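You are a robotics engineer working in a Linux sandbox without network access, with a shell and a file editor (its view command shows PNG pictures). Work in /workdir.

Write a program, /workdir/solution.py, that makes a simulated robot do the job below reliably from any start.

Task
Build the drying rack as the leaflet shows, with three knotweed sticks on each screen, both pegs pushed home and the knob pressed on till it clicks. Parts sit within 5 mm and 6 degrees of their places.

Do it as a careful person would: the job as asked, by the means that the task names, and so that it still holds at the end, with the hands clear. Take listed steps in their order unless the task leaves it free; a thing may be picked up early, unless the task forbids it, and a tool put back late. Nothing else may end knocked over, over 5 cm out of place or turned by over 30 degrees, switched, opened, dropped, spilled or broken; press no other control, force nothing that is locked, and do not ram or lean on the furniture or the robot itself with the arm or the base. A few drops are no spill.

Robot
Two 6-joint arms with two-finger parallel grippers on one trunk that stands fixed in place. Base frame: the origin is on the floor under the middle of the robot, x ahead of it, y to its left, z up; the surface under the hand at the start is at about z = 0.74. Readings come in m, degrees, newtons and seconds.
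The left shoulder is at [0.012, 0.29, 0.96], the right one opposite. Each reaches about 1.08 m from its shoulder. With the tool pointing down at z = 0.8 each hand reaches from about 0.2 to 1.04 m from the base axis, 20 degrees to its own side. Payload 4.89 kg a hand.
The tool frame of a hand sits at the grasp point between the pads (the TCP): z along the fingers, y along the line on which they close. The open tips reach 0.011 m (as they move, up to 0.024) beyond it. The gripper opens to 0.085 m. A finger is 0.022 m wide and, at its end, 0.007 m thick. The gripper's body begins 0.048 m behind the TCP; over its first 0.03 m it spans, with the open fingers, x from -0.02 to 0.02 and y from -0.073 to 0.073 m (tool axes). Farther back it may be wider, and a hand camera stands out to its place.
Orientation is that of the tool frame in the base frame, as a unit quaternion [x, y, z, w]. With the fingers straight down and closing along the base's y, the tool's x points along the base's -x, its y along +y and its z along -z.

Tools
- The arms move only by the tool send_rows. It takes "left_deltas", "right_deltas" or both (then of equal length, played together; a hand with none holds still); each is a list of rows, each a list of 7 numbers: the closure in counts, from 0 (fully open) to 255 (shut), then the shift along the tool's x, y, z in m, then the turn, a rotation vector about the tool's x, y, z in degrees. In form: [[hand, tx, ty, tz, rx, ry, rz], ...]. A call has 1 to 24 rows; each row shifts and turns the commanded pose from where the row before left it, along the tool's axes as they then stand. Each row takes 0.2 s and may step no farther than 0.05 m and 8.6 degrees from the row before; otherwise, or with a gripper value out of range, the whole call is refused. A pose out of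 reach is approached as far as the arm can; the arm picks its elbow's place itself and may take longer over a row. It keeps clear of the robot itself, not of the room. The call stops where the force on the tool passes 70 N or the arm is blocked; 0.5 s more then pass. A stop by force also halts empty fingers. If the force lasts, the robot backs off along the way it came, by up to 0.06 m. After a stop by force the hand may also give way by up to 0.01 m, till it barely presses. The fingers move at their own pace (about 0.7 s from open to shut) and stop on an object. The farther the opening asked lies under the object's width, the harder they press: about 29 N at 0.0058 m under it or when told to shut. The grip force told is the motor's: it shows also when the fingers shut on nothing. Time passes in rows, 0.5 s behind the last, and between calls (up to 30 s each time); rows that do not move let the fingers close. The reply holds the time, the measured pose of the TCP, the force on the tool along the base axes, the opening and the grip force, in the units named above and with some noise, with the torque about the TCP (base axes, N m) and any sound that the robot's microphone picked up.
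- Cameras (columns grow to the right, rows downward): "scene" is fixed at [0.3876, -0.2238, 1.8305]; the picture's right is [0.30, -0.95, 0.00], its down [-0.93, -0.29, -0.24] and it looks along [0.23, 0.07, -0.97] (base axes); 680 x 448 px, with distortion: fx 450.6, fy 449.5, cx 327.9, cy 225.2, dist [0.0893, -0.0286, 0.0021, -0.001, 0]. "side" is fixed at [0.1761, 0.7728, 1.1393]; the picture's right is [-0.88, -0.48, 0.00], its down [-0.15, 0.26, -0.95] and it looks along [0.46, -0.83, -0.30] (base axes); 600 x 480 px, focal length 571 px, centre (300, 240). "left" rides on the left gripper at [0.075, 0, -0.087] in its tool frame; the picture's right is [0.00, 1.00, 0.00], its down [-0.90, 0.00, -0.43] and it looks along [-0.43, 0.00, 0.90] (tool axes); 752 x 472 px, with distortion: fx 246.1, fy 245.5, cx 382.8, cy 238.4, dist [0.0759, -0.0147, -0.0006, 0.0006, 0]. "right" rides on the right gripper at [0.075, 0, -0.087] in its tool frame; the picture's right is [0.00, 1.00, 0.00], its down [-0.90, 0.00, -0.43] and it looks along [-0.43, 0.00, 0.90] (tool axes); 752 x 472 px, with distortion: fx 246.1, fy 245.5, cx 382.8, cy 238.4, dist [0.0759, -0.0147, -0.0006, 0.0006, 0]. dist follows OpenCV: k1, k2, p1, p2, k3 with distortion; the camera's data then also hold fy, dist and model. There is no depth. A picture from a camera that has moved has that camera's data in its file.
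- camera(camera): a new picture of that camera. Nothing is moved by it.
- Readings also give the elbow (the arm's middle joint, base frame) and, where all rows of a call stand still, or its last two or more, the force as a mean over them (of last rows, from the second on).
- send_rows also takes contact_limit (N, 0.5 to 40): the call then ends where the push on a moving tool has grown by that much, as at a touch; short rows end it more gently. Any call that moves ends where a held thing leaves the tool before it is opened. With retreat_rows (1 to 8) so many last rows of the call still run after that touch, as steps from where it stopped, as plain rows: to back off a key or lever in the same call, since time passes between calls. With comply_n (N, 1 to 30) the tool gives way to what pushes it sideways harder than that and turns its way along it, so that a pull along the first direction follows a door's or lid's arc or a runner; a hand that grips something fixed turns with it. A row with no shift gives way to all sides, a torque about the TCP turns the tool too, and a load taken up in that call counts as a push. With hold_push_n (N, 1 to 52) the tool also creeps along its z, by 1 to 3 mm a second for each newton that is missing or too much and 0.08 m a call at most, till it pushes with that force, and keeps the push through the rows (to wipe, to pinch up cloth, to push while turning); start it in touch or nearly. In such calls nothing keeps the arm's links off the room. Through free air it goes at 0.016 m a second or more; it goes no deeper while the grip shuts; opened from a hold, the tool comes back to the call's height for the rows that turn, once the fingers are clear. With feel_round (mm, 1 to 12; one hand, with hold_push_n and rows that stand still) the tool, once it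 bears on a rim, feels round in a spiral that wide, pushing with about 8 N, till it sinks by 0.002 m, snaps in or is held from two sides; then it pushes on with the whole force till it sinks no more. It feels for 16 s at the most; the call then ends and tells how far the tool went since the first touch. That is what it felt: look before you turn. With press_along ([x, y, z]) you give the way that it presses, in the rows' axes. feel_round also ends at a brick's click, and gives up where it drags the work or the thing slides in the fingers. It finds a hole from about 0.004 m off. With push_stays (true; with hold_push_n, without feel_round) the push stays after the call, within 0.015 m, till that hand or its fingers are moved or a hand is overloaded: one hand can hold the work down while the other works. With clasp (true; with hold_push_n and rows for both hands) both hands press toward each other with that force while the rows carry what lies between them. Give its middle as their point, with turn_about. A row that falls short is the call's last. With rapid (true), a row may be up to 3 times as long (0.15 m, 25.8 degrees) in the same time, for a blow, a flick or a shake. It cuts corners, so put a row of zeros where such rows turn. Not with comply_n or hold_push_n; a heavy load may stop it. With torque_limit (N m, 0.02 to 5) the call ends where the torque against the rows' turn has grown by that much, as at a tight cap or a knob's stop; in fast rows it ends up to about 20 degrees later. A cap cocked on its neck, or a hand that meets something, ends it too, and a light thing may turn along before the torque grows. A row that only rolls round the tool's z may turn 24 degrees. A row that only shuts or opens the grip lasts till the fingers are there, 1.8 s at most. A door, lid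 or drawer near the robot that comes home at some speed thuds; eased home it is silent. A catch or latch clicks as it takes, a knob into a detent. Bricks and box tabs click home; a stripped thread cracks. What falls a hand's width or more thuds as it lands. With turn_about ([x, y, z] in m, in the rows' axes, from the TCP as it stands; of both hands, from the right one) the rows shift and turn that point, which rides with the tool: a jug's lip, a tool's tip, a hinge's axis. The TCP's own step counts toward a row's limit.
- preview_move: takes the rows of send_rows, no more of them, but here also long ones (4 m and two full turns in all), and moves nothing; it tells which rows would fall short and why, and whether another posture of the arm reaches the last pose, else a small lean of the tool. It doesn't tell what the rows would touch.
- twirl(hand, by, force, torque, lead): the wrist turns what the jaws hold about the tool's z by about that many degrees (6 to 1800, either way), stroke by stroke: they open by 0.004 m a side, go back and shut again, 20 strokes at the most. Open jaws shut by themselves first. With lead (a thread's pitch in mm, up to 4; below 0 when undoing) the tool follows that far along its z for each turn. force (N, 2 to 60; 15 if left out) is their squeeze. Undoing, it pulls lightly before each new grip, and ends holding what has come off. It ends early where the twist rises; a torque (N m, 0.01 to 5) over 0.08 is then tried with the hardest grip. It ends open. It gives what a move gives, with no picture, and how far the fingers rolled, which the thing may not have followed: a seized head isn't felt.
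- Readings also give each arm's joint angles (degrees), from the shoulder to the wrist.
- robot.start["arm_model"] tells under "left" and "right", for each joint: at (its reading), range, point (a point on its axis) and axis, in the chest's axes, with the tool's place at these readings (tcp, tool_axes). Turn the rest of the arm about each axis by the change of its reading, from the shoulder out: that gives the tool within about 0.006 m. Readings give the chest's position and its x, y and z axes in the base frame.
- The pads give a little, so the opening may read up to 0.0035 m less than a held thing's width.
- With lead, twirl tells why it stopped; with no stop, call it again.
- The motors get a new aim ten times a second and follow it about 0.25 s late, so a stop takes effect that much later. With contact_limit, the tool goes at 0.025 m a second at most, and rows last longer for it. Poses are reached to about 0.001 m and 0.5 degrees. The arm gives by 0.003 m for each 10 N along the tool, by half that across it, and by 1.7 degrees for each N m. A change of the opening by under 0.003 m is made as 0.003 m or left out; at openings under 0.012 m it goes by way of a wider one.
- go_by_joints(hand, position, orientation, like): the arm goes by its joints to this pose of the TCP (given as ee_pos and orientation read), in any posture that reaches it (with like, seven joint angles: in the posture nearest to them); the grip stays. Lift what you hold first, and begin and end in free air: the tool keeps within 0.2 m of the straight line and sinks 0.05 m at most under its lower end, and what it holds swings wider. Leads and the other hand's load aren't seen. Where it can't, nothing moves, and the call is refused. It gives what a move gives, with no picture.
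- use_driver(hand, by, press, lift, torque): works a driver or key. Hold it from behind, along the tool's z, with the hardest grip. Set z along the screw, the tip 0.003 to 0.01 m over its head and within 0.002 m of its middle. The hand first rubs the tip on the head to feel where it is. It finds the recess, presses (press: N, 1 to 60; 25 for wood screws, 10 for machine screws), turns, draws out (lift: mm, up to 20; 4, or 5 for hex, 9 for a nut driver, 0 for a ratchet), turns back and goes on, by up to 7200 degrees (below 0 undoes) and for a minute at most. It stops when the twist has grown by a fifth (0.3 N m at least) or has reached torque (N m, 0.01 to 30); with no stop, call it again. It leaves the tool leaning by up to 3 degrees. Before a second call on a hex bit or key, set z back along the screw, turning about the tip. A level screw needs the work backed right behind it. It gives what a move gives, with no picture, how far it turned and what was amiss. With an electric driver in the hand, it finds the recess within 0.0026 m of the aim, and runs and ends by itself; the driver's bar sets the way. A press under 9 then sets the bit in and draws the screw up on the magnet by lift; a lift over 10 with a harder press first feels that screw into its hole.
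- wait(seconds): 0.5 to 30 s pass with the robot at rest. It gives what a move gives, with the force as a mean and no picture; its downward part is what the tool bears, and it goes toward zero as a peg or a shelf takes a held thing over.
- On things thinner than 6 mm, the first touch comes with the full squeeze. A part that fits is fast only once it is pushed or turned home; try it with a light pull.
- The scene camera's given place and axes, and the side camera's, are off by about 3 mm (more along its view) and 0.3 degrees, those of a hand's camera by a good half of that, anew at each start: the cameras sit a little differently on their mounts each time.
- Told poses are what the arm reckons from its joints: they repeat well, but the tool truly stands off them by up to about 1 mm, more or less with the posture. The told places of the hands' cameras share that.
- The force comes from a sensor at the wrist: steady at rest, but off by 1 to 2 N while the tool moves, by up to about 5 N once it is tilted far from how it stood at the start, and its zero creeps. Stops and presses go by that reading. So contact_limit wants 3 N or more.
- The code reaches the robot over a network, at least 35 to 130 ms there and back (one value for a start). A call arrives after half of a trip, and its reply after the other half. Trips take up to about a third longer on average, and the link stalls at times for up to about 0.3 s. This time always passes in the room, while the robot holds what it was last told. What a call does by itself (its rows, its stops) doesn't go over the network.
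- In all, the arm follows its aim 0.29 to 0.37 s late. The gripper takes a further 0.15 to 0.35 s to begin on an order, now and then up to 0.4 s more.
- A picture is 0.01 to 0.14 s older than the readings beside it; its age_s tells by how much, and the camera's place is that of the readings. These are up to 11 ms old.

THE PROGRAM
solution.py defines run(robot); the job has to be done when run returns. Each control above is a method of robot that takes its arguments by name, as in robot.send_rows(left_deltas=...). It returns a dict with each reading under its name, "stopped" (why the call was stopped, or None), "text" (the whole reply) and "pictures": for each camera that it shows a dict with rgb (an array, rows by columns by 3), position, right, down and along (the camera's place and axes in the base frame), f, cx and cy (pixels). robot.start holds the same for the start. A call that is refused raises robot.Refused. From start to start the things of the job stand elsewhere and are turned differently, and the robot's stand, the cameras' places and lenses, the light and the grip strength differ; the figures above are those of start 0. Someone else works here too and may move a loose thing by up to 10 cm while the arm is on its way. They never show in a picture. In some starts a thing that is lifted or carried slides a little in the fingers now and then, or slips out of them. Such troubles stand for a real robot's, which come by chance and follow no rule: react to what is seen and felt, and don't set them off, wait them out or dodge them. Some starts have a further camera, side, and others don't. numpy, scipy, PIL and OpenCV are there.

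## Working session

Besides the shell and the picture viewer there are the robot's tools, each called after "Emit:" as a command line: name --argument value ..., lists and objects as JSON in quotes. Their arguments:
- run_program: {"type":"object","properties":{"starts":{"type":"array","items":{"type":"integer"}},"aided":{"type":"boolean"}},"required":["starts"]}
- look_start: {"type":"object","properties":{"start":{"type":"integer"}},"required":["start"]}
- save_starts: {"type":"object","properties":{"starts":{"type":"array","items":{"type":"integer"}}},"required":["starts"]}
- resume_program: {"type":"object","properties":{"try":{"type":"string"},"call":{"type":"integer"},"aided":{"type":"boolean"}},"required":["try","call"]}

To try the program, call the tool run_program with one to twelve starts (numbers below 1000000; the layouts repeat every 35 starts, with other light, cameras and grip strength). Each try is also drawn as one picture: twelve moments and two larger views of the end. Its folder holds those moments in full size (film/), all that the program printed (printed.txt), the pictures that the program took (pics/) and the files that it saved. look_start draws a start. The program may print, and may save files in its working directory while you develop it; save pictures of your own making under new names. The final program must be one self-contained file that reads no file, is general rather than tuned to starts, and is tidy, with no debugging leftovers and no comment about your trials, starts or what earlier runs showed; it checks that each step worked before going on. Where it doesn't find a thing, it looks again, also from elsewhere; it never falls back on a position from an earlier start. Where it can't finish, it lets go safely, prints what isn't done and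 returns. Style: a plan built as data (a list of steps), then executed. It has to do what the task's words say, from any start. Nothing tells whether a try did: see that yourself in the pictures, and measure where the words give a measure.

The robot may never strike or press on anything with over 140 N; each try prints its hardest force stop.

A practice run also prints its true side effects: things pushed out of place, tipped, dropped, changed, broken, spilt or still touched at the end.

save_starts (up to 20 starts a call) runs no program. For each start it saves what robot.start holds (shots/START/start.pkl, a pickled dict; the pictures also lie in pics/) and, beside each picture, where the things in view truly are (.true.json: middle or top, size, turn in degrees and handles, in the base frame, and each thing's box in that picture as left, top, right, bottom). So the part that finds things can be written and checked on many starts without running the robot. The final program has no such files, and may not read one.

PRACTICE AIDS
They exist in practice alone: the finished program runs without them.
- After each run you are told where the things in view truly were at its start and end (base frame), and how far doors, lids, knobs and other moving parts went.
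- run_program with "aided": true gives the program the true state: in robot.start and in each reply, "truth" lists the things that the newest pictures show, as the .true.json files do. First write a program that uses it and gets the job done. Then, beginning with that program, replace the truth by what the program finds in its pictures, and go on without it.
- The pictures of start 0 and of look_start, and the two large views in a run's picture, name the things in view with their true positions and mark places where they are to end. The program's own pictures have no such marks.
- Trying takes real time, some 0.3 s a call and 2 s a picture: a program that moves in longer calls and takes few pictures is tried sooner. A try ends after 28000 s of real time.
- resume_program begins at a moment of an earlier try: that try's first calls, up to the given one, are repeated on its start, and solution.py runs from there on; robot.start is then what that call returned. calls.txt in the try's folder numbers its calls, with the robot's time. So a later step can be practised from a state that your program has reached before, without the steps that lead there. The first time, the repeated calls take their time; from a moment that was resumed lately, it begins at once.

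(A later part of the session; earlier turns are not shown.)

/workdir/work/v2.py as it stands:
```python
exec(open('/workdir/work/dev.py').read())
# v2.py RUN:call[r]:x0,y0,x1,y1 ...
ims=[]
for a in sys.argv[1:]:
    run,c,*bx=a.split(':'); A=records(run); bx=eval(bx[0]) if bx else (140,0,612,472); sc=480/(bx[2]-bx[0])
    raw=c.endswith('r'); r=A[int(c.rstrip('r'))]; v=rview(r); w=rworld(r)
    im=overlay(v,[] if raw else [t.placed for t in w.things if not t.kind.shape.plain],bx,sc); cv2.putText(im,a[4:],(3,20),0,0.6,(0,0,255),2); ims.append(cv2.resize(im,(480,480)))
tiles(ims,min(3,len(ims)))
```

```bash
cd /workdir && n=$(grep -n "STEP fit the second peg" runs/030_start301/log.txt | head -1 | cut -d: -f1); sed -n "$((n-45)),$((n+60))p" runs/030_start301/log.txt | cut -c1-200 | grep -v "pic "
```

```text
[327]   mv r 16  t 565.6 [823.7, -183.5, 968.5] err [-1.1, -0.1, 1.3] 0.4 F [0.1, 0.1, 0.1] w 14.0 M [-0.03, 0.02, 0.01] 
[328] refit peg e0.55 c0.55 n76 at [820.1, -183.4, 943.8] h176.9 d[-0.1, -0.1, 0.0] r[-0.0, 0.1, 0.0]
[328] refit peg e0.55 c0.55 n76 at [820.1, -183.4, 943.8] h176.9 d[-0.1, -0.1, 0.1] r[-0.0, 0.1, 0.0]
[328] refit peg e0.55 c0.55 n76 at [820.1, -183.4, 943.8] h176.9 d[-0.1, -0.1, 0.1] r[-0.0, 0.1, 0.0]
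[328] load [ 0.1  0.1  0.   0.  -0.1  0. ] 0.55
[328] rack e0.53 c0.00 n212 at [715.5, -177.6, 771.9] h177.2 d[-2.9, 0.2, -0.1] r[0.0, -0.0, 0.1]
[328] refit first side e0.54 c0.86 n123 at [781.7, -181.0, 771.9] h177.1 d[-0.1, -0.1, -0.1] r[0.0, -0.1, -0.1]
[329]   mv r 1 {'contact_limit': 3.5} t 567.8 [809.0, -182.0, 955.0] err [-0.3, 0.4, 0.1] 0.21 F [-0.2, 0.7, -0.1] w 14.0 M [-0.09, -0.03, -0.02] 
[330] refit peg e0.51 c0.51 n57 at [805.2, -181.9, 930.3] h177.3 d[-0.0, 0.0, -0.0] r[0.0, -0.0, -0.0]
[330] refit peg e0.51 c0.51 n57 at [805.1, -181.9, 930.1] h177.3 d[-0.1, 0.0, -0.2] r[-0.0, -0.1, -0.0]
[330] refit peg e0.51 c0.51 n57 at [805.1, -181.9, 929.9] h177.3 d[-0.1, 0.0, -0.4] r[-0.0, -0.2, -0.0]
[330] load [ 0. -0. -0. -0.  0. -0.] 0.51
[330] rack e0.54 c0.00 n213 at [714.9, -177.5, 772.0] h177.1 d[-0.6, 0.2, -0.0] r[-0.0, -0.2, -0.1]
[330] refit first side e0.55 c0.89 n131 at [781.2, -181.1, 771.8] h177.0 d[-0.0, -0.2, -0.2] r[0.0, -0.5, -0.0]
[331]   mv r 1 {'contact_limit': 3.5} t 569.4 [807.9, -181.7, 954.8] err [0.4, 0.8, -0.2] 0.35 F [0.6, 0.1, -0.4] w 14.0 M [-0.06, 0.05, 0.02] 
[332]   mv r 6 {'contact_limit': 3.5} t 571.4 [797.9, -181.9, 954.9] err [-0.6, 0.1, -0.1] 0.35 F [0.2, 0.1, -0.5] w 14.0 M [-0.03, 0.01, 0.0] 
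[332] seated [-0.6 -0.1 -0.1  5.3 -1.7 -2.5]
[333]   mv r 1  t 573.2 [797.9, -181.9, 954.8] err [-0.4, 0.1, -0.1] 0.28 F [0.2, 0.1, -0.4] w 21.2 M [-0.03, 0.01, 0.0] 
[334]   mv r 2  t 574.4 [788.5, -181.5, 999.0] err [0.3, -0.1, 0.3] 0.11 F [0.1, 0.1, -0.4] w 21.2 M [-0.03, 0.01, 0.0] 
[335] rack e0.51 c0.00 n293 at [713.7, -178.0, 771.9] h177.3 d[-1.2, -0.5, -0.1] r[0.0, 0.0, 0.2]
[335] refit first side e0.60 c0.89 n144 at [780.3, -181.3, 771.9] h177.3 d[0.3, -0.1, -0.1] r[-0.0, -0.1, 0.1]
[335] refit peg e0.55 c0.88 n80 at [794.6, -182.1, 929.4] h177.0 d[-0.4, -0.2, 0.1] r[0.3, -1.3, -0.3]
[335] refit peg e0.55 c0.88 n93 at [794.6, -182.7, 929.5] h176.2 d[-0.4, -0.8, 0.2] r[-2.7, -1.3, -1.2]
[335] check fit the first peg True [ 0.4  0.8  0.2  2.6  1.4 -1.2]
[335] STEP push home the first peg cpu 114 real 1109
[336]   mv r 1  t 576.7 [788.5, -181.5, 999.2] err [0.2, -0.1, 0.4] 0.04 F [-0.1, 0.1, -0.5] w 74.0 M [-0.03, -0.04, 0.0] 
[338]   mv r 14  t 580.5 [787.7, -181.3, 1009.1] err [0.2, 0.2, 0.4] 0.27 F [0.3, -0.3, -0.9] w 74.0 M [0.04, 0.05, 0.01] 
[339] rack e0.47 c0.00 n711 at [716.4, -175.3, 770.7] h177.2 d[2.7, 2.7, -1.3] r[0.2, -0.1, -0.1]
[339] refit first side e0.50 c0.81 n108 at [782.5, -179.2, 771.9] h177.2 d[-0.3, -0.7, -0.1] r[0.1, -0.4, 0.0]
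[340]   mv r 1  t 581.9 [788.9, -179.4, 984.0] err [0.2, 0.5, 0.3] 0.24 F [0.0, 0.2, -0.2] w 74.0 M [-0.04, -0.01, 0.02] 
[341]   mv r 1 {'contact_limit': 6} t 583.6 [789.2, -179.9, 959.0] err [0.3, -0.1, 0.3] 0.24 F [0.0, -0.2, -0.3] w 74.0 M [0.02, -0.01, 0.02] 
[342]   mv r 1  t 589.4 [789.4, -180.1, 958.9] err [0.4, -0.2, 0.1] 0.24 F [0.3, -0.1, 0.2] w 26.0 M [0.0, -0.09, 0.03] 
[342] pinched 26.0
[343]   mv r 1  t 590.8 [789.4, -180.1, 958.9] err [0.3, -0.2, 0.1] 0.15 F [-0.5, -0.2, -0.6] w 50.4 M [0.01, -0.08, 0.01] 
[344]   mv r 2  t 592.0 [789.0, -180.1, 1008.4] err [0.1, 0.1, -0.5] 0.0 F [-0.1, -0.4, -0.9] w 50.4 M [0.06, -0.02, 0.0] 
[345] rack e0.51 c0.00 n735 at [716.7, -174.9, 770.5] h177.1 d[0.2, 0.4, -1.5] r[0.4, -0.1, -0.0]
[345] refit first side e0.50 c0.77 n108 at [782.6, -179.0, 771.9] h177.0 d[-0.4, -0.8, -0.1] r[0.1, -0.2, -0.1]
[345] refit first peg e0.50 c0.92 n119 at [787.5, -180.0, 929.3] h177.3 d[0.5, -0.4, 0.0] r[0.5, 0.3, 0.4]
[345] refit first peg e0.51 c0.92 n118 at [787.5, -180.1, 929.7] h177.1 d[0.5, -0.5, 0.5] r[2.4, -0.1, 0.1]
[345] check push home the first peg True [-0.5  0.4  0.  -0.4 -0.3  0.3]
[345] STEP fit the second peg cpu 115 real 1138
[345] choice left wanted 1.4 rank 0 180 10 spin 0 opening 28 seat 0
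[346]   mv l 1  t 594.2 [360.1, 620.2, 1100.7] err [0.0, 0.0, 0.3] 0.24 F [0.9, -0.6, -0.3] w 28.0 M [0.08, 0.17, 0.01] 
[348]   mv r 24  t 599.9 [389.7, -697.0, 1104.5] err [0.2, -0.1, 0.5] 0.13 F [0.1, 0.1, -0.6] w 50.4 M [-0.01, 0.01, 0.01] 
[349]   mv r 1  t 600.9 [359.9, -700.3, 1100.1] err [-0.1, -0.3, 0.1] 0.26 F [0.3, -0.2, -0.6] w 50.4 M [0.02, 0.04, 0.01] 
[351]   mv l 15  t 605.0 [562.0, 237.6, 825.8] err [-1.6, 0.9, -1.0] 0.23 F [1.2, 0.4, 0.3] w 28.0 M [-0.05, 0.2, -0.03] 
[352] refit peg e0.01 c0.00 n126 at [562.1, 216.4, 753.0] h-94.8 d[0.2, 0.5, -0.2] r[-0.0, 0.0, -0.1]
[352] refit peg e0.01 c0.00 n112 at [571.6, 210.2, 753.5] h-94.9 d[9.7, -5.7, 0.3] r[0.2, -0.1, -0.2]
[352] refit peg e0.01 c0.00 n135 at [569.0, 205.6, 753.1] h85.0 d[7.1, -10.3, -0.1] r[-0.1, -0.0, 179.7]
[352] near ['e0.61 c0.81 n148 at [613.3, 190.9, 752.9] h-106.4']
[352] settled e0.00 c0.00 n0 at [613.3, 190.9, 752.9] h-106.4 d[-0.0, -0.0, -0.0] r[-0.0, 0.0, -0.0]
[354]   mv l 3  t 608.1 [618.7, 210.6, 826.3] err [-0.5, -0.3, -0.2] 0.22 F [0.9, -0.2, -0.1] w 28.0 M [0.02, 0.15, -0.02] 
[355] refit peg e0.60 c0.81 n272 at [613.2, 190.5, 753.0] h-107.1 d[-0.1, -0.4, 0.1] r[-0.3, -0.4, -0.7]
[355] refit peg e0.60 c0.81 n272 at [613.2, 190.4, 753.0] h-107.2 d[-0.1, -0.5, 0.1] r[-0.3, -0.6, -0.7]
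[355] refit peg e0.23 c0.46 n276 at [607.7, 181.6, 753.2] h75.1 d[-5.6, -9.3, 0.3] r[0.6, -0.5, -178.4]
[355] settled e0.00 c0.00 n0 at [613.2, 190.4, 753.0] h-107.1 d[-0.0, -0.0, -0.1] r[0.2, 0.4, 0.0]
[356]   mv l 1  t 609.5 [617.8, 206.1, 802.3] err [-0.2, -0.2, 0.4] 0.14 F [1.9, 0.0, -0.1] w 28.0 M [-0.01, 0.29, -0.05] 
[357]   mv l 1 {'contact_limit': 6} t 611.3 [616.5, 202.4, 776.8] err [-0.3, 0.2, -0.5] 0.25 F [1.3, -0.2, 0.8] w 28.0 M [0.03, 0.2, -0.03] 
[358]   mv l 1  t 612.7 [616.5, 202.4, 776.8] err [-0.2, 0.2, -0.3] 0.07 F [1.6, -0.3, 0.5] w 14.0 M [0.03, 0.24, -0.05] 
[359]   mv l 2  t 613.9 [616.4, 202.4, 826.6] err [-0.1, 0.0, -0.2] 0.11 F [1.4, 0.0, -1.2] w 14.0 M [-0.03, 0.22, -0.06] 
[360] refit peg e0.59 c0.41 n64 at [612.7, 190.3, 802.6] h-107.1 d[-0.1, -0.3, 0.2] r[0.9, -0.3, 0.0]
[360] refit peg e0.60 c0.41 n64 at [612.8, 190.5, 802.8] h-107.1 d[-0.0, -0.1, 0.5] r[1.3, -0.4, 0.0]
[360] refit peg e0.59 c0.41 n64 at [612.8, 190.6, 802.9] h-107.1 d[0.0, 0.0, 0.6] r[1.4, -0.4, 0.0]
[360] load [ 0.3  0.   0.2 -0.   1.   0. ] 0.59
[362]   mv l 24  t 620.0 [614.0, -131.0, 997.1] err [-0.4, -0.7, -0.6] 0.22 F [0.6, -0.5, -0.4] w 14.0 M [0.06, 0.09, 0.05] 
[363]   mv l 4  t 621.6 [599.1, -169.7, 965.5] err [-0.3, -0.7, -0.7] 0.22 F [0.1, -0.1, 0.2] w 14.0 M [0.01, 0.06, 0.05] 
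[364] refit peg e0.45 c0.85 n64 at [611.2, -170.4, 940.5] h-3.0 d[-0.9, 0.0, -1.1] r[0.0, 0.5, -0.0]
[364] refit peg e0.46 c0.86 n64 at [611.9, -170.4, 939.7] h-3.0 d[-0.3, -0.0, -1.9] r[0.0, 1.0, -0.0]
[364] refit peg e0.46 c0.86 n64 at [612.0, -170.4, 939.6] h-3.0 d[-0.1, -0.0, -2.1] r[0.0, 1.0, -0.0]
[364] load [-0.9 -0.  -1.1 -0.   0.5 -0. ] 0.45
[364] rack e0.51 c0.00 n278 at [718.9, -178.4, 771.8] h177.2 d[2.2, -3.6, -0.2] r[-0.0, -0.1, 0.1]
[364] refit second side e0.45 c0.96 n163 at [652.4, -175.3, 771.9] h-2.7 d[-0.1, -0.1, -0.1] r[-0.1, -0.1, 0.0]
[365]   mv l 1 {'contact_limit': 3.5} t 624.0 [615.3, -173.5, 955.7] err [-0.7, -0.2, 0.7] 0.25 F [0.2, 0.1, 0.6] w 14.0 M [-0.02, 0.06, 0.04] STOP stopped in row 1 (left hand): the force on the tool 
[365] SETBACK fit the second peg the peg has met something
[366]   mv l 1 {'contact_limit': 12} t 625.5 [601.8, -172.4, 965.8] err [-0.2, 0.3, -1.2] 0.45 F [4.1, -0.1, -5.2] w 14.0 M [0.02, 0.3, 0.03] 
[366] STEP fit the second peg cpu 118 real 1191
[368]   mv l 24  t 631.3 [616.0, 202.2, 833.5] err [-0.5, -0.2, 1.1] 0.12 F [1.5, -0.8, 0.1] w 14.0 M [0.11, 0.22, -0.06] 
[369] refit peg e0.26 c0.35 n68 at [612.5, 191.2, 808.0] h-107.1 d[0.2, 0.8, -0.6] r[0.3, -0.1, -0.0]
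[369] refit peg e0.55 c0.39 n64 at [612.7, 191.3, 805.1] h-107.1 d[0.4, 0.9, -3.5] r[6.9, -2.1, 0.0]
[369] refit peg e0.55 c0.39 n64 at [612.7, 191.2, 805.0] h-107.1 d[0.3, 0.8, -3.6] r[7.3, -2.2, 0.0]
[369] load [-1.   0.1 -3.5  0.   7.3  0. ] 0.55
[371]   mv l 2  t 632.8 [617.4, 204.5, 834.0] err [0.2, -0.4, -0.2] 0.17 F [2.1, -0.4, -0.2] w 14.0 M [0.04, 0.3, -0.13] 
[372] refit peg e0.52 c0.42 n64 at [613.0, 190.2, 807.1] h-107.1 d[-0.0, -0.0, -0.1] r[0.1, -0.0, -0.0]
[372] refit peg e0.52 c0.42 n64 at [612.9, 189.9, 806.9] h-107.1 d[-0.1, -0.3, -0.4] r[0.2, -0.1, 0.0]
[372] refit peg e0.52 c0.42 n64 at [612.9, 189.9, 806.9] h-107.1 d[-0.1, -0.3, -0.4] r[0.2, -0.0, -0.0]
[372] load [ 0.  -0.  -0.1 -0.   0.1 -0. ] 0.52
[373]   mv l 1 {'contact_limit': 3.5} t 634.8 [616.8, 205.3, 809.6] err [-0.4, 0.3, 0.3] 0.21 F [2.1, 0.2, -0.1] w 14.0 M [-0.03, 0.3, -0.11] 
[374] refit peg e0.58 c0.40 n64 at [612.4, 190.9, 782.7] h-107.0 d[-0.0, -0.1, -0.0] r[0.0, 0.0, 0.1]
[374] refit peg e0.58 c0.40 n64 at [612.3, 190.6, 782.5] h-107.0 d[-0.1, -0.4, -0.3] r[0.0, 0.0, 0.1]
[374] refit peg e0.58 c0.40 n64 at [612.3, 190.6, 782.5] h-107.0 d[-0.1, -0.4, -0.3] r[0.1, -0.0, 0.1]
[374] load [ 0.1  0.  -0.  -0.   0.   0.1] 0.58
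[375]   mv l 1 {'contact_limit': 3.5} t 636.0 [616.7, 205.3, 809.4] err [-0.6, 0.2, 0.0] 0.37 F [1.5, 0.1, 0.0] w 14.0 M [-0.01, 0.21, -0.09] 
[376]   mv l 8 {'contact_limit': 3.5} t 639.0 [617.5, 205.7, 780.8] err [0.2, 0.6, 1.4] 0.35 F [1.9, -0.5, 0.8] w 14.0 M [0.06, 0.24, -0.11] STOP stopped in row 8 (left hand): the force on the tool ch
[376] seated [ 0.1  0.1 -1.6 -4.6 -3.6  1.6]
```

```bash
cd /workdir && cat src/e_arm.py
```

```text
# ---------------------------------------------------------------------------
# An arm: kinematics, moves, grip and camera
# ---------------------------------------------------------------------------

class Setback(Exception):
    """An attempt went wrong in a way that a new attempt may put right."""


class Chain:
    """The joints of one arm, from the robot's own model of it. Angles here are in radians."""

    def __init__(self, start, name, tool):
        model = start["arm_model"][name]
        chest = pose(start["chest position"], np.array(start["chest axes"]).T)
        self.used = [k for k, axis in enumerate(model["axis"]) if np.any(axis)]
        self.points = apply(chest, np.array(model["point"])[self.used])
        self.axes = unit(np.array(model["axis"])[self.used] @ chest[:3, :3].T)
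        self.home = np.radians(model["at"])[self.used]
        self.limits = np.radians(np.array(model["range"])[self.used] + [6, -6])
        self.tool = tool

    def forward(self, q):
        """The tool's pose, and a point and the direction of each joint's axis."""
        T, points, axes = np.eye(4), [], []
        for point, axis, angle in zip(self.points, self.axes, q - self.home):
            points.append(apply(T, point))
            axes.append(T[:3, :3] @ axis)
            R = cv2.Rodrigues(axis * angle)[0]
            T = T @ pose(point - R @ point, R)
        return T @ self.tool, np.array(points), np.array(axes)

    def solve(self, goal):
        """Joint angles for a tool pose in the arm's usual posture; None if there are none."""
        q = self.home.copy()
        swing = heading(goal[:3, 3] - self.points[0]) - heading(self.tool[:3, 3] - self.points[0])
        q[0] += np.radians(swing) * self.axes[0, 2]
        T, _, axes = self.forward(q)
        q[-1] += rotvec(goal @ inv(T)) @ axes[-1]
        for _ in range(15):
            T, points, axes = self.forward(q)
            error = np.r_[goal[:3, 3] - T[:3, 3], rotvec(goal @ inv(T))]
            if np.abs(error).max() < 1e-4:
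                q[-1] = (q[-1] + np.pi) % (2 * np.pi) - np.pi
                within = ((q > self.limits[:, 0]) & (q < self.limits[:, 1])).all()
                return q if within and abs(axes[3] @ axes[5]) < 0.94 else None
            J = np.vstack([np.cross(axes, T[:3, 3] - points).T, axes.T])
            step = np.linalg.solve(J.T @ J + 1e-5 * np.eye(6), J.T @ error)
            q += step * min(1, 0.5 / np.abs(step).max())
        return None

    def bones(self, q):
        """Centres of balls, 0.05 m in radius, that cover the forearm and the wrist."""
        T, points, axes = self.forward(q)
        wrist = points[-1] - 0.1 * T[:3, 2]
        corners = [points[2], points[3], points[4], wrist, (wrist + points[-1]) / 2]
        return np.vstack([np.linspace(a, b, int(np.linalg.norm(b - a) / 0.03) + 2) for a, b in zip(corners, corners[1:])])


EFFORT = np.array([0.04, 0.02, 0.02, 0.01, 0.01, 0.03])
HOVER = 50


class Arm:
    """One arm with its hand.

    aim:      the pose that it is taken to be told; the readings scatter about it and keep it true
    load:     the thing that it holds, at the pose `in_hand` and with the opening `held_at`
    way_back: the poses by which a load leaves its work; an empty hand backs off by `depth` millimetres
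    """

    def __init__(self, robot, name):
        self.robot, self.name = robot, name
        self.reply = robot.start
        self.chain = Chain(robot.start, name, self.T)
        self.aim = self.T
        self.asked = FULL_OPENING
        self.mount = None
        self.load, self.in_hand, self.held_at = None, np.eye(4), 0.0
        self.way_back, self.depth = [], 0
        self.clicks = 0

    def reading(self, what):
        return np.array(self.reply[f"{self.name}_{what}"], float)

    @property
    def T(self):
        return pose(self.reading("ee_pos"), Rotation.from_quat(self.reading("orientation")).as_matrix())

    @property
    def joints(self):
        return np.radians(self.reading("joint angles"))[self.chain.used]

    @property
    def opening(self):
        return float(self.reading("grip_width")) / MM

    @property
    def shapes(self):
        return hand_shapes(round(self.opening))

    def holds(self):
        return self.load is not None and self.opening > self.held_at - 3

    def effort(self, *postures):
        """Roughly the seconds that it takes to go through the postures."""
        return sum(np.degrees(np.abs(b - a)) @ EFFORT for a, b in zip((self.joints, *postures), postures))

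    def rows(self, twists):
        closure = int(round(np.clip(255 * (1 - self.asked / FULL_OPENING), 0, 255)))
        return {f"{self.name}_deltas": [[closure, *map(float, t[:3]), *map(float, np.degrees(t[3:]))] for t in twists]}

    def can_follow(self, poses):
        """Asks the robot, which also knows its own body, whether the poses are within reach."""
        stops = [self.aim, *poses[::-1 - len(poses) // 24][::-1]]
        reply = self.robot.preview_move(**self.rows(map(twist_between, stops, stops[1:])))
        note("  preview", reply["text"][:300]) if "short" in reply["text"] or not DEV.setdefault("pv", 0) else None; DEV["pv"] = 1  # dev
        return "short by" not in reply["text"]

    def send(self, twists, **options):
        """Sends rows; tells why they were cut short, or None."""
        goal = reduce(nudged, twists, self.aim)
        self.reply = self.robot.send_rows(**self.rows(twists), **options)
        log_move(self, twists, options, goal)  # dev
        distance, angle = apart(goal, self.T)
        self.aim = between(goal, self.T, 0.35 if distance < 1.5 and angle < 0.7 else 1)
        self.clicks += any(sound in self.reply["text"] for sound in ("click", "snap"))
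        if self.load and not self.holds():
            raise Setback(f"the {self.load.kind.name} has slipped out of the fingers")
        return self.reply["stopped"] or ("out of reach" if "out of reach" in self.reply["text"] else None)

    def move(self, *poses, stride=40, **options):
        """Straight moves through the poses."""
        stops = swept(self.aim, *poses, stride=stride)[1:]
        for first in range(0, len(stops), 24):
            chunk = [self.aim, *stops[first:first + 24]]
            stopped = self.send(list(map(twist_between, chunk, chunk[1:])), **options)
            if stopped:
                return stopped
        return None

    def advance(self, goal):
        """Brings the empty fingers to a pose along their own direction, the last of the way gently."""
        self.depth = HOVER
        self.move(goal @ shift(z=-25))
        self.move(goal, contact_limit=6)
        if apart(self.T, goal)[0] > 2:
            raise Setback("the fingers met something on their way")

    def grip(self, opening):
        if opening != self.asked:
            self.asked = opening
            self.send([np.zeros(6)])

    def look(self):
        """A new picture from this hand, placed by the tool's pose and the camera's true mount."""
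        view = View(self.robot.camera(camera=self.name)["pictures"][self.name])
        log_view(self, view)  # dev
        view.T = self.T @ (CAMERA_MOUNT if self.mount is None else self.mount)
        view.blockers = [(shape, self.T) for shape in self.shapes]
        return view
```

```bash
cd /workdir && n=$(grep -n "^\[376\] seated" runs/030_start301/log.txt | head -1 | cut -d: -f1); sed -n "$((n)),$((n+75))p" runs/030_start301/log.txt | cut -c1-220 | grep -v "pic \|refit peg"; grep "^\[365\]" runs/030_start301/log.txt | cut -c1-500; python work/v2.py 030_start301:364r:250,60,500,310 030_start301:364:250,60,500,310 030_start301:369r:250,60,500,310
```

```text
[376] seated [ 0.1  0.1 -1.6 -4.6 -3.6  1.6]
[377]   mv l 1  t 640.4 [617.5, 205.6, 780.8] err [0.0, -0.1, 0.0] 0.12 F [2.1, 0.0, -0.1] w 21.2 M [-0.01, 0.28, -0.11] 
[378]   mv l 2  t 641.6 [621.7, 218.9, 823.3] err [-0.0, -1.0, 0.0] 0.49 F [2.1, 0.1, -0.9] w 21.2 M [-0.06, 0.3, -0.13] 
[378] choice left wanted 1.4 rank 0 180 10 spin 0 opening 28 seat 0
[379]   mv l 1  t 643.0 [621.9, 219.0, 823.5] err [0.2, -0.6, 0.2] 0.32 F [1.8, 0.0, -0.9] w 28.0 M [-0.06, 0.27, -0.12] 
[381]   mv l 2  t 644.3 [619.1, 212.1, 827.6] err [-0.0, 0.4, 0.2] 0.18 F [1.6, 0.3, -0.5] w 28.0 M [-0.06, 0.26, -0.05] 
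[382] settled e0.00 c0.00 n0 at [612.4, 190.2, 752.9] h-107.3 d[-0.5, -1.4, -1.9] r[-0.4, -0.3, -0.0]
[383]   mv l 1  t 645.5 [617.4, 205.8, 801.9] err [0.0, -0.2, 0.0] 0.15 F [1.8, 0.7, 0.2] w 28.0 M [-0.09, 0.26, -0.05] 
[384]   mv l 1 {'contact_limit': 6} t 647.3 [616.2, 201.7, 777.0] err [0.1, -0.2, -0.3] 0.15 F [1.2, 0.3, 0.3] w 28.0 M [-0.03, 0.17, -0.03] 
[385]   mv l 1  t 648.9 [616.2, 201.9, 776.9] err [0.1, 0.1, -0.3] 0.1 F [1.2, 0.3, 0.4] w 14.0 M [-0.03, 0.17, -0.02] 
[386]   mv l 2  t 650.1 [616.1, 201.9, 826.1] err [-0.1, 0.0, -0.8] 0.16 F [1.8, 0.3, -0.1] w 14.0 M [-0.05, 0.27, -0.06] 
[387] load [0.4 0.1 0.  0.  0.7 0. ] 0.62
[389]   mv l 24  t 656.2 [616.1, -133.2, 998.1] err [-0.3, 0.5, 0.1] 0.36 F [1.0, 0.1, -0.2] w 14.0 M [-0.02, 0.17, 0.02] 
[390]   mv l 4  t 657.8 [601.0, -172.7, 971.3] err [-0.4, 0.0, 5.0] 0.55 F [0.0, 0.6, 8.9] w 14.0 M [0.06, -0.17, 0.06] 
[391] load [  1.2  -0.    3.1  -0.  -11.1  -0. ] 0.32
[391] rack e0.37 c0.00 n306 at [715.6, -177.3, 772.0] h177.2 d[-3.3, 1.1, 0.0] r[-0.1, 0.0, -0.1]
[391] refit second side e0.27 c0.90 n155 at [649.4, -173.8, 772.1] h-2.8 d[0.2, 0.2, 0.1] r[-0.0, -0.1, 0.0]
[393]   mv l 5  t 660.2 [601.6, -171.8, 965.0] err [0.4, -0.4, -0.7] 0.37 F [-0.1, -0.4, 8.6] w 14.0 M [0.03, -0.01, 0.01] 
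[394] load [ 0.  -0.2  4.3 -0.  -8.5 -0.1] 0.33
[394] rack e0.40 c0.00 n236 at [715.3, -178.0, 771.9] h177.2 d[-0.3, -0.7, -0.1] r[-0.0, -0.0, 0.0]
[394] refit second side e0.28 c0.91 n135 at [648.7, -174.8, 772.0] h-2.8 d[-0.2, -0.1, 0.0] r[0.1, 0.5, 0.0]
[396]   mv l 3  t 662.2 [604.6, -172.8, 961.7] err [-1.1, -0.2, -1.4] 0.36 F [-0.2, 0.8, 7.4] w 14.0 M [-0.03, 0.05, 0.01] 
[397] load [ 1.3  0.   7.8 -0.   1.3  0. ] 0.37
[397] rack e0.40 c0.00 n219 at [715.4, -178.0, 771.9] h177.0 d[0.1, 0.0, -0.1] r[0.0, -0.0, -0.2]
[397] refit second side e0.22 c0.76 n120 at [648.8, -174.6, 772.0] h-3.0 d[-0.3, -0.0, 0.0] r[0.0, -0.1, -0.0]
[397] SETBACK fit the second peg the peg sits badly in the fingers
[397] STEP fit the second peg cpu 120 real 1273
[397] SETBACK fit the second peg the peg cannot be put down
[397] STEP fit the second peg cpu 121 real 1273
[397] SETBACK fit the second peg the peg cannot be put down
[397] STEP fit the second peg cpu 121 real 1273
[397] SETBACK fit the second peg the peg cannot be put down
[397] STEP fit the second peg cpu 121 real 1274
[397] SETBACK fit the second peg the peg cannot be put down
[397] STEP fit the second peg cpu 121 real 1274
[397] SETBACK fit the second peg the peg cannot be put down
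[397] STEP fit the second peg cpu 121 real 1274
[397] SETBACK fit the second peg the peg cannot be put down
[397] STEP fit the second peg cpu 122 real 1274
[397] SETBACK fit the second peg the peg cannot be put down
[397] STEP fit the second peg cpu 122 real 1274
[397] SETBACK fit the second peg the peg cannot be put down
[397] UNSAFE the peg cannot be put down
[397] UNSAFE the peg cannot be put down
[398]   mv l 6 {'contact_limit': 4} t 667.2 [604.7, -173.2, 923.0] err [0.1, -0.4, 183.0] 0.36 F [-1.0, 0.0, -0.7] w 14.0 M [0.04, 0.18, -0.02] STOP stopped in row 2 (left hand): the force on the tool changed by as much 
[399]   mv l 1  t 668.6 [604.8, -172.8, 924.0] err [0.1, 0.4, 1.0] 0.23 F [-0.6, 0.4, -0.5] w 21.2 M [-0.01, 0.19, 0.01] 
[399]   TEXT heard: thud
[400]   mv l 2  t 669.8 [614.2, -172.4, 973.5] err [0.8, 1.1, 0.2] 0.11 F [1.3, 0.0, -0.2] w 20.8 M [-0.02, 0.2, 0.0] 
[402]   mv l 24  t 675.6 [678.9, 362.3, 1209.2] err [1.1, 0.7, -1.5] 0.25 F [1.4, -0.7, -0.1] w 20.8 M [0.1, 0.22, -0.02] 
[403]   mv l 17  t 679.8 [361.3, 620.6, 1099.6] err [1.3, 0.6, -0.4] 0.41 F [1.1, 0.0, 0.1] w 20.8 M [0.0, 0.18, 0.02] 
[403] END cpu 123 real 1312
[365]   mv l 1 {'contact_limit': 3.5} t 624.0 [615.3, -173.5, 955.7] err [-0.7, -0.2, 0.7] 0.25 F [0.2, 0.1, 0.6] w 14.0 M [-0.02, 0.06, 0.04] STOP stopped in row 1 (left hand): the force on the tool changed by as much as was asked; the c
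[365] SETBACK fit the second peg the peg has met something
```

View /workdir/work/m.png

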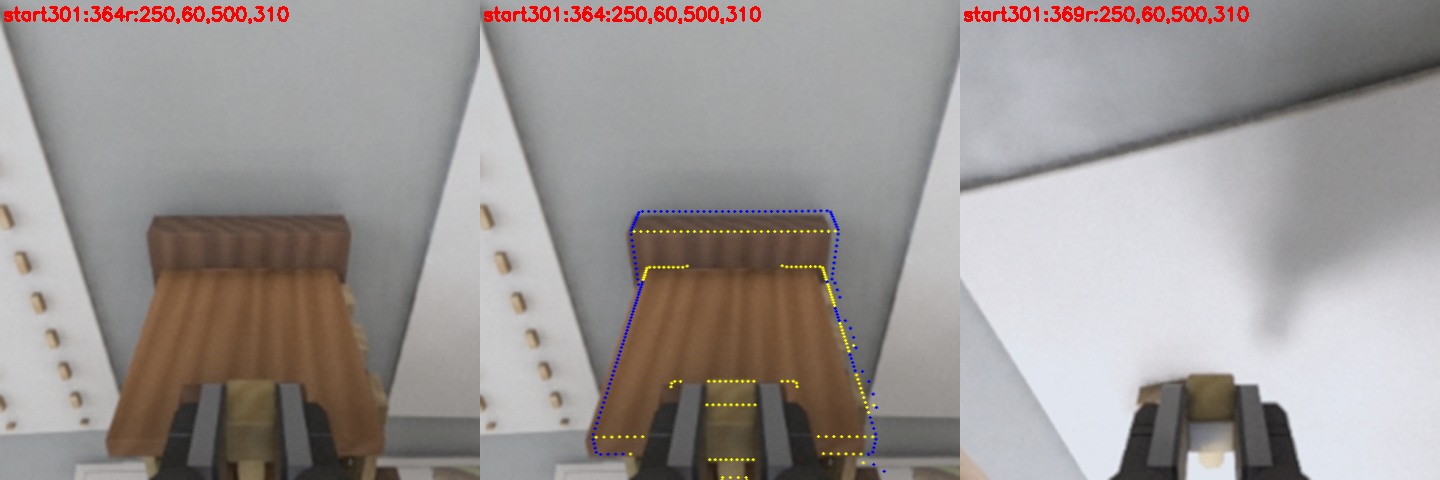

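```bash
cd /workdir && cat src/b_shapes.py; for r in 311 303; do n=$(grep -n "SETBACK" runs/030_start$r/log.txt | head -1 | cut -d: -f1); echo == $r; sed -n "$((n-28)),$((n+4))p" runs/030_start$r/log.txt | cut -c1-190 | grep -v "pic " | awk '!(/refit peg/ && c++%3)'; done
```

```text
# ---------------------------------------------------------------------------
# The parts and the hand, in millimetres
# ---------------------------------------------------------------------------

TABLE_Z = 0.740
MAT_Z = 0.749
SLOT_X = 66.4
SIDE_HEIGHT = 141.5
RUNNER_TOPS = (15.1, 57.3, 99.5)
NOTCH_PITCH = 34.0


def plate(length, width, z, holes):
    """A plate with square-cornered holes along x, each (centre, half length, half width)."""
    pieces, x = [], -length
    for centre, half, across in holes:
        pieces += [box((x, centre - half), width, z), *mirrored([box((centre - half, centre + half), (across, width), z)], Y)]
        x = centre + half
    return pieces + [box((x, length), width, z)]


def side_pieces():
    """Origin between the lower shoulders, runners towards +x."""
    pieces = [box(5, 55, (0, SIDE_HEIGHT)), loft((5, 30, (-20.5, 0)), (3, 28, (-24.5, -24.5))),
              box(5, 12, (SIDE_HEIGHT, 153.1)), *mirrored([box(5, (4.7, 12), (153.1, 163))], Y),
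              loft((5, 12, (163, 168)), (2.6, 9.5, (172.5, 172.5)))]
    return pieces + [loft(((5, 13), 55, (z - 7, z - 2.4)), ((5, 13), 50.3, (z, z))) for z in RUNNER_TOPS]


def screen_pieces():
    """Origin under the middle notch, pull towards -y."""
    half = [loft(((52, 60), (-55.6, 46), (0, 12)), ((54, 58), (55, 55), (2, 10))),
            *(box((x - 4.9, x + 4.9), (-55.6, 47), (0.5, 4)) for x in (18, 36)),
            *mirrored([box((33.2, 38.8), y, (4, 11.8)) for y in ((8.9, 25.1), (42.9, 46.5))], Y)]
    return [box(69, (-61.1, -55.6), (0, 22)), box(7.5, (-78.7, -61.1), (3.4, 20.7)),
            box(4.9, (-55.6, 47), (0.5, 4)), box(52, (47, 53), (0, 9.2)), *mirrored(half, X)]


HALF_TURN = turn(Z, 180)
BASE = Shape(plate(95, 62, (-32, 0), [(-SLOT_X, 5.7, 30.7), (SLOT_X, 5.7, 30.7)]), 4)
SIDE = Shape(side_pieces())
SCREEN = Shape(screen_pieces())
STICK = Shape([lathe((radius, -end), (radius, end))[:, [2, 0, 1]] for radius, end in ((7.8, 48.8), (3.8, 49.1))])
RAIL = Shape(plate(100, 22, (0, 12), [(-SLOT_X, 5.8, 13), (0, 4.4, 4.4), (SLOT_X, 5.8, 13)]), 2)
RAIL_HOLE = Shape([box(4.4, 4.4, (-0.1, 0))], 0.8)
PEG = Shape([box((-15.2, 0), 6.5, (-3.9, 13.6)), loft(((0, 20.3), 3.9, 3.9), ((26.2, 26.2), 2.5, 2.5))], 1.2)
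KNOB = Shape([lathe((2.9, -10.1), (4, -8.1), (4, 0)), lathe((10.9, 0), (10.9, 2), (8, 8.2)),
              lathe((8, 8.2), (13.8, 14), (13.8, 25), (11.7, 27.4))], 1.5)
KNOB_HOLDER = Shape(plate(15, 15, (0, 12), [(0, 4.6, 4.6)]), 2)
SIDE_HOLDER = Shape([p + (0, 0, -25) for p in plate(18, 43, (0, 24.5), [(0, 5.7, 30.7)])], 5)
LEAFLET = Shape([apply(turn(Y, 30), box((0, 2), 210, (0, 300)))], 8, plain=True)
TABLE = Shape([box(2000, 2000, (-100, 0))], 2000, plain=True)
CLEATS = Shape([box(6.5, 2.75, 3) + (31 * k - 0.8, y, 7.5) for k in np.arange(-4.5, 5) for y in (50.25, 110.75)], plain=True)
MATS = [Shape([box(150, half, 4.5)], 8, plain=True) for half in (153, 143.5)]

CAMERA_MOUNT = pose((0.075, 0, -0.087), np.array([[0, 1, 0], [-0.9031, 0, -0.4294], [-0.4294, 0, 0.9031]]).T)
FULL_OPENING = 85.2


def tip_depth(opening):
    """How far the fingertips reach beyond the TCP; the pads swing on a link."""
    return np.sqrt(57.5 ** 2 - (opening / 2 - 5.6) ** 2) - 33.0


def pad_pieces(opening):
    inner, tip = opening / 2, tip_depth(opening)
    return mirrored([loft((11, (inner, inner + 6.5), (tip - 37.5, tip - 1.5)), (9.5, (inner, inner + 6.5), (tip, tip)))], Y)


OPEN_PADS = Shape([p + (0.15, 0, 0.5) for p in pad_pieces(FULL_OPENING)], 1)


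@lru_cache(maxsize=None)
def hand_shapes(opening):
    """The fingertips and the rest of the hand, in the tool's frame."""
    inner, tip = opening / 2, tip_depth(opening)
    swing = 0.8 * (1 - opening / FULL_OPENING) - 0.12
    knuckle = (30.6 + 31.7 * np.cos(swing), -83.5 + 31.7 * np.sin(swing))
    pivot, heel = (inner + 7.5, tip - 44.5), (inner + 25.5, tip - 51)

    def joints(half_width, *centres):
        return np.vstack([lathe((6.5, -half_width), (6.5, half_width), sides=8)[:, [2, 0, 1]] + (0, *c) for c in centres])

    def prism(half_width, *corners):
        return np.array([(x, y, z) for x, z in corners for y in span(half_width)])

    backing = box(11, (inner + 6.5, inner + 12.5), (tip - 40, tip - 6))
    links = [np.vstack([joints(15, pivot), joints(20, (13.2, -77.5))]), joints(15, pivot, heel, knuckle, (30.6, -83.5))]
    body = [loft((14, 15, (-48, -48)), (14, 39, (-98, -80))), lathe((38, -97), (38, -145), sides=12),
            box((-54, -30), 16, (-118, -82))]
    camera = [prism(13, (62, -93), (87, -81), (97, -101), (72, -113)), prism(6, (36, -108), (36, -121), (70, -94), (74, -104))]
    return Shape([*pad_pieces(opening), *mirrored([backing], Y)], 3), Shape([*mirrored(links, Y), *body, *camera], 6)
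== 311
[353] STEP fit the first peg cpu 114 real 1131
[353] choice right wanted 1.4 rank 0 180 10 spin 0 opening 28 seat 0
[354]   mv r 1  t 629.0 [636.3, -210.7, 982.9] err [0.3, -0.1, -0.4] 0.0 F [0.5, -0.1, -0.5] w 27.5 M [0.05, 0.05, -0.04] 
[356]   mv r 19  t 634.1 [516.9, 162.7, 826.2] err [-0.1, -0.4, -0.4] 0.3 F [0.4, -0.5, 0.3] w 27.5 M [0.07, 0.03, -0.01] 
[357] refit peg e0.58 c0.91 n126 at [518.7, 184.1, 753.1] h86.7 d[0.4, 0.1, 0.1] r[-1.0, -0.3, -0.0]
[357] settled e0.00 c0.00 n0 at [518.6, 184.3, 752.9] h86.7 d[-0.0, 0.1, -0.2] r[0.9, 0.3, -0.0]
[358]   mv r 1  t 635.4 [517.9, 168.0, 801.1] err [0.3, 0.2, -0.8] 0.18 F [0.0, -0.6, -0.1] w 27.5 M [0.08, -0.02, -0.01] 
[359]   mv r 1 {'contact_limit': 6} t 637.2 [518.3, 172.0, 777.6] err [0.4, -0.1, 0.4] 0.18 F [0.4, -0.5, 0.2] w 27.5 M [0.1, 0.05, -0.01] 
[360]   mv r 1  t 638.8 [518.3, 171.9, 777.5] err [0.3, -0.2, 0.1] 0.11 F [0.2, -0.6, 0.1] w 14.0 M [0.12, 0.01, -0.02] 
[361]   mv r 2  t 639.9 [518.2, 172.1, 827.2] err [-0.1, 0.2, -0.3] 0.0 F [0.0, -0.1, -0.3] w 14.0 M [0.05, -0.03, -0.03] 
[362] refit peg e0.40 c0.60 n64 at [519.2, 184.4, 803.3] h86.4 d[0.3, 0.2, 0.5] r[1.4, -0.1, -0.1]
[362] load [ 0.2 -0.3  0.5 -0.  -1.4 -0.1] 0.4
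[364]   mv r 24  t 646.0 [620.5, -32.7, 964.1] err [0.7, -0.7, -0.8] 0.31 F [0.1, 0.4, 0.2] w 14.0 M [-0.03, -0.02, -0.02] 
[365]   mv r 6  t 648.0 [637.0, -95.8, 966.6] err [1.0, 0.1, -0.0] 0.26 F [0.1, 0.8, 0.3] w 14.0 M [-0.06, -0.03, 0.0] 
[366] refit peg e0.50 c0.41 n66 at [636.9, -107.1, 941.8] h-89.7 d[0.1, 0.4, -0.6] r[0.1, -0.0, 0.1]
[366] load [-0.4  0.1 -0.6  0.   0.1  0.1] 0.5
[366] rack e0.59 c0.00 n278 at [636.5, -211.8, 771.9] h-89.6 d[1.0, -1.2, -0.1] r[-0.0, 0.1, 0.4]
[366] refit first side e0.57 c0.92 n164 at [636.3, -145.4, 772.0] h-89.7 d[0.2, 0.0, -0.0] r[-0.0, 0.1, -0.1]
[367]   mv r 1 {'contact_limit': 3.5} t 650.3 [636.6, -108.8, 955.6] err [0.2, 1.0, 0.7] 0.19 F [0.0, 0.0, 1.1] w 14.0 M [-0.01, -0.03, -0.01] STOP stopped in row 1 (right hand): the force o
[367] SETBACK fit the first peg the peg has met something
[368]   mv r 1 {'contact_limit': 12} t 651.8 [636.4, -95.0, 966.9] err [0.1, 0.8, -0.0] 0.17 F [0.3, -0.4, -1.8] w 14.0 M [0.14, 0.0, -0.03] 
[368] STEP fit the first peg cpu 115 real 1173
[370]   mv r 24  t 657.6 [531.4, 153.9, 967.0] err [-0.3, 0.5, 0.7] 0.29 F [0.1, -0.5, -0.3] w 14.0 M [0.13, 0.0, -0.03] 
[371]   mv r 6  t 659.6 [518.5, 172.4, 833.4] err [0.3, -0.2, 0.5] 0.23 F [0.4, 0.0, 0.1] w 14.0 M [0.02, 0.02, -0.02] 
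== 303
[328] rack e0.53 c0.00 n331 at [685.8, -98.3, 771.7] h-89.0 d[-0.5, -1.0, -0.3] r[-0.1, 0.1, 0.2]
[328] refit first side e0.53 c0.93 n163 at [684.7, -31.7, 771.8] h-89.0 d[0.1, 0.2, -0.2] r[-0.0, 0.1, -0.0]
[329]   mv r 1 {'contact_limit': 3.5} t 566.6 [684.2, 5.9, 955.2] err [-0.2, 0.4, 0.9] 0.17 F [-0.2, -0.3, -0.9] w 14.1 M [0.07, 0.03, 0.03] 
[330] refit peg e0.49 c0.47 n45 at [684.0, -7.2, 931.0] h-89.2 d[-0.1, 0.1, -0.0] r[0.2, 0.0, -0.1]
[330] load [-0.3 -0.2 -0.2 -0.   2.1 -0.1] 0.5
[330] rack e0.49 c0.00 n324 at [685.8, -98.7, 772.3] h-88.8 d[0.0, -0.4, 0.3] r[0.2, 0.0, 0.1]
[330] refit first side e0.52 c0.91 n171 at [684.6, -32.5, 771.9] h-88.8 d[0.2, -0.2, -0.1] r[0.5, 0.1, 0.0]
[331]   mv r 1 {'contact_limit': 3.5} t 568.1 [684.3, 4.2, 954.2] err [-0.1, 0.6, -0.3] 0.3 F [-0.6, 0.1, -2.1] w 14.1 M [0.04, 0.04, -0.01] 
[332]   mv r 6 {'contact_limit': 3.5} t 570.0 [684.7, -3.3, 954.0] err [0.2, 2.1, -0.4] 0.42 F [0.2, 1.5, -1.3] w 14.1 M [0.05, 0.12, -0.01] STOP stopped in row 6 (right hand): the force on 
[332] seated [ 2.1  0.2 -0.1 -1.5  6.3 -3.3]
[333]   mv r 1  t 572.0 [684.7, -3.2, 954.0] err [0.0, 0.1, 0.0] 0.0 F [0.1, 0.1, -1.0] w 20.9 M [-0.07, 0.05, 0.01] 
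[334]   mv r 2  t 573.2 [684.2, 6.1, 997.4] err [-0.2, 0.1, -0.6] 0.0 F [0.2, -0.3, -0.9] w 20.9 M [0.01, 0.03, 0.0] 
[335] rack e0.44 c0.00 n556 at [685.8, -98.3, 771.3] h-89.0 d[-0.0, 0.4, -0.7] r[0.1, 0.2, -0.2]
[335] refit first side e0.49 c0.89 n210 at [684.7, -31.9, 771.8] h-89.0 d[0.1, 0.0, -0.2] r[0.0, 0.1, 0.1]
[335] refit peg e0.51 c0.93 n104 at [684.7, -10.7, 928.3] h-89.3 d[-0.0, 6.3, -1.0] r[1.0, -0.1, -0.3]
[335] check fit the first peg True [-6.3  0.1 -1.   0.1  1.  -0.3]
[337]   mv r 11  t 576.9 [684.1, -91.5, 1036.1] err [-0.7, 0.4, 0.4] 0.42 F [-1.2, 0.4, -0.4] w 20.9 M [-0.04, -0.14, -0.22] 
[338] rack e0.54 c0.00 n229 at [686.3, -98.0, 772.0] h-89.1 d[0.5, 0.3, -0.0] r[0.0, 0.0, -0.1]
[338] refit first side e0.48 c0.81 n116 at [684.9, -31.6, 772.0] h-89.1 d[-0.4, -0.1, -0.0] r[0.0, -0.1, 0.0]
[338] refit peg e0.50 c0.90 n215 at [685.0, -9.6, 928.8] h-89.9 d[0.5, 7.2, -0.6] r[2.5, 0.1, -0.8]
[338] check fit the first peg True [-7.   0.6 -0.6 -0.2  1.7 -0.8]
[338] SETBACK fit the first peg the peg is not in its place
[338] STEP fit the first peg cpu 123 real 1130
[338] choice left wanted 1.4 rank 0 180 10 spin 0 opening 20 seat 0
[339]   mv l 1  t 579.0 [360.5, 620.2, 1099.7] err [0.4, 0.1, -0.2] 0.31 F [0.9, -0.1, -0.5] w 20.0 M [-0.01, 0.09, 0.0] 
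[341]   mv r 23  t 584.5 [360.4, -700.3, 1100.6] err [0.4, -0.3, 0.6] 0.28 F [0.0, 0.1, -0.3] w 20.9 M [0.0, 0.03, -0.01] 
```

```bash
cd /workdir && grep -n -A1 '"fit", f"{end} peg"' src_ctx*/f_plan.py | cut -c1-230; grep -n "^PEG" src_ctx*/b_shapes.py; grep -h "SETBACK" runs/02[4678]_start*/log.txt runs/030_start*/log.txt | cut -d' ' -f3- | sed -E 's/(first|second|bottom|middle|top|front|back) //g' | sort | uniq -c | sort -rn
```

```text
src_ctx6/f_plan.py:129:        steps.append(Step("fit", f"{end} peg", peg_kind, home @ shift(x=-12), side, (shift(-21, 0, 12), shift(x=-7)),
src_ctx6/f_plan.py-130-                          (shift(z=0.9),), push=3.5, leeway=(12, 3, 3, 8, 8, 12)))
--
src_ctx7/f_plan.py:149:        steps.append(Step("fit", f"{end} peg", peg_kind, home @ shift(x=-10), side, (shift(-23, 0, 12), shift(x=-9)),
src_ctx7/f_plan.py-150-                          (shift(z=0.9),), push=3.5, leeway=(6, 3, 3, 8, 8, 12)))
--
src_ctx8/f_plan.py:149:        steps.append(Step("fit", f"{end} peg", peg_kind, home @ shift(x=-10), side, (shift(-23, 0, 12), shift(x=-9)),
src_ctx8/f_plan.py-150-                          (shift(z=0.9),), push=3.5, leeway=(6, 3, 3, 8, 8, 12)))
src_ctx6/b_shapes.py:47:PEG = Shape([box((-15.2, 0), 6.5, (-3.9, 13.6)), loft(((0, 20.3), 3.9, 3.9), ((26.2, 26.2), 2.5, 2.5))], 1.2)
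src_ctx7/b_shapes.py:47:PEG = Shape([box((-15.2, 0), 6.5, (-3.9, 13.6)), loft(((0, 20.3), 3.9, 3.9), ((26.2, 26.2), 2.5, 2.5))], 1.2)
src_ctx8/b_shapes.py:47:PEG = Shape([box((-15.2, 0), 6.5, (-3.9, 13.6)), loft(((0, 20.3), 3.9, 3.9), ((26.2, 26.2), 2.5, 2.5))], 1.2)
     15 fit the screen no free way was found
     10 fit the side the rack is not where it was
     10 fit the rail the fingers met something on their way
     10 fit the knob the knob does not go in
      8 fit the rail no rail can be taken and set in
      8 fit the peg the peg is not where it was
      8 fit the peg the peg cannot be put down
      7 fit the stick of the screen the stick sits badly in the fingers
      7 fit the stick of the screen no stick can be taken and set in
      7 fit the side no side was found
      6 fit the side the side does not go in
      6 fit the screen the rack is not where it was
      5 fit the peg the peg does not go in
      4 fit the screen the screen is not where it was
      3 fit the side the side has slipped out of the fingers
      3 fit the screen the screen has slipped out of the fingers
      3 fit the rail the rail is not where it was
      3 fit the rail the rail has slipped out of the fingers
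      3 fit the knob the knob sits badly in the fingers
      2 push home the peg the peg has not gone home
      2 fit the stick of the screen the fingers met something on their way
      2 fit the screen the screen is not in its place
      2 fit the screen row 1 steps farther than a row can; nothing moved
      2 fit the peg the rack is not where it was
      2 fit the peg the peg was not gripped
      2 fit the peg the peg has met something
      2 fit the peg stopped on the way (out of reach)
      2 fit the peg a pose is out of reach
      1 push home the peg the peg is not in its place
      1 fit the stick of the screen the stick is not in its place
      1 fit the stick of the screen the fingers have no room at the stick
      1 fit the stick of the screen a pose is out of reach
      1 fit the side no free way was found
      1 fit the screen stopped on the way (out of reach)
      1 fit the rail the rail was not gripped
      1 fit the rail the fingers have no room at the rail
      1 fit the peg the peg sits badly in the fingers
      1 fit the peg the peg is not in its place
      1 fit the peg the peg has slipped out of the fingers
      1 fit the peg no peg can be taken and set in
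      1 fit the knob the fingers have no room at the knob
```

```bash
cd /workdir && python work/v2.py 030_start301:328r:280,130,480,330 030_start301:330r:280,130,480,330 030_start301:335:200,60,560,420 030_start303:328r:280,130,480,330 030_start303:330r:280,130,480,330 030_start303:338:280,130,480,330
```

```text
(no output)
```

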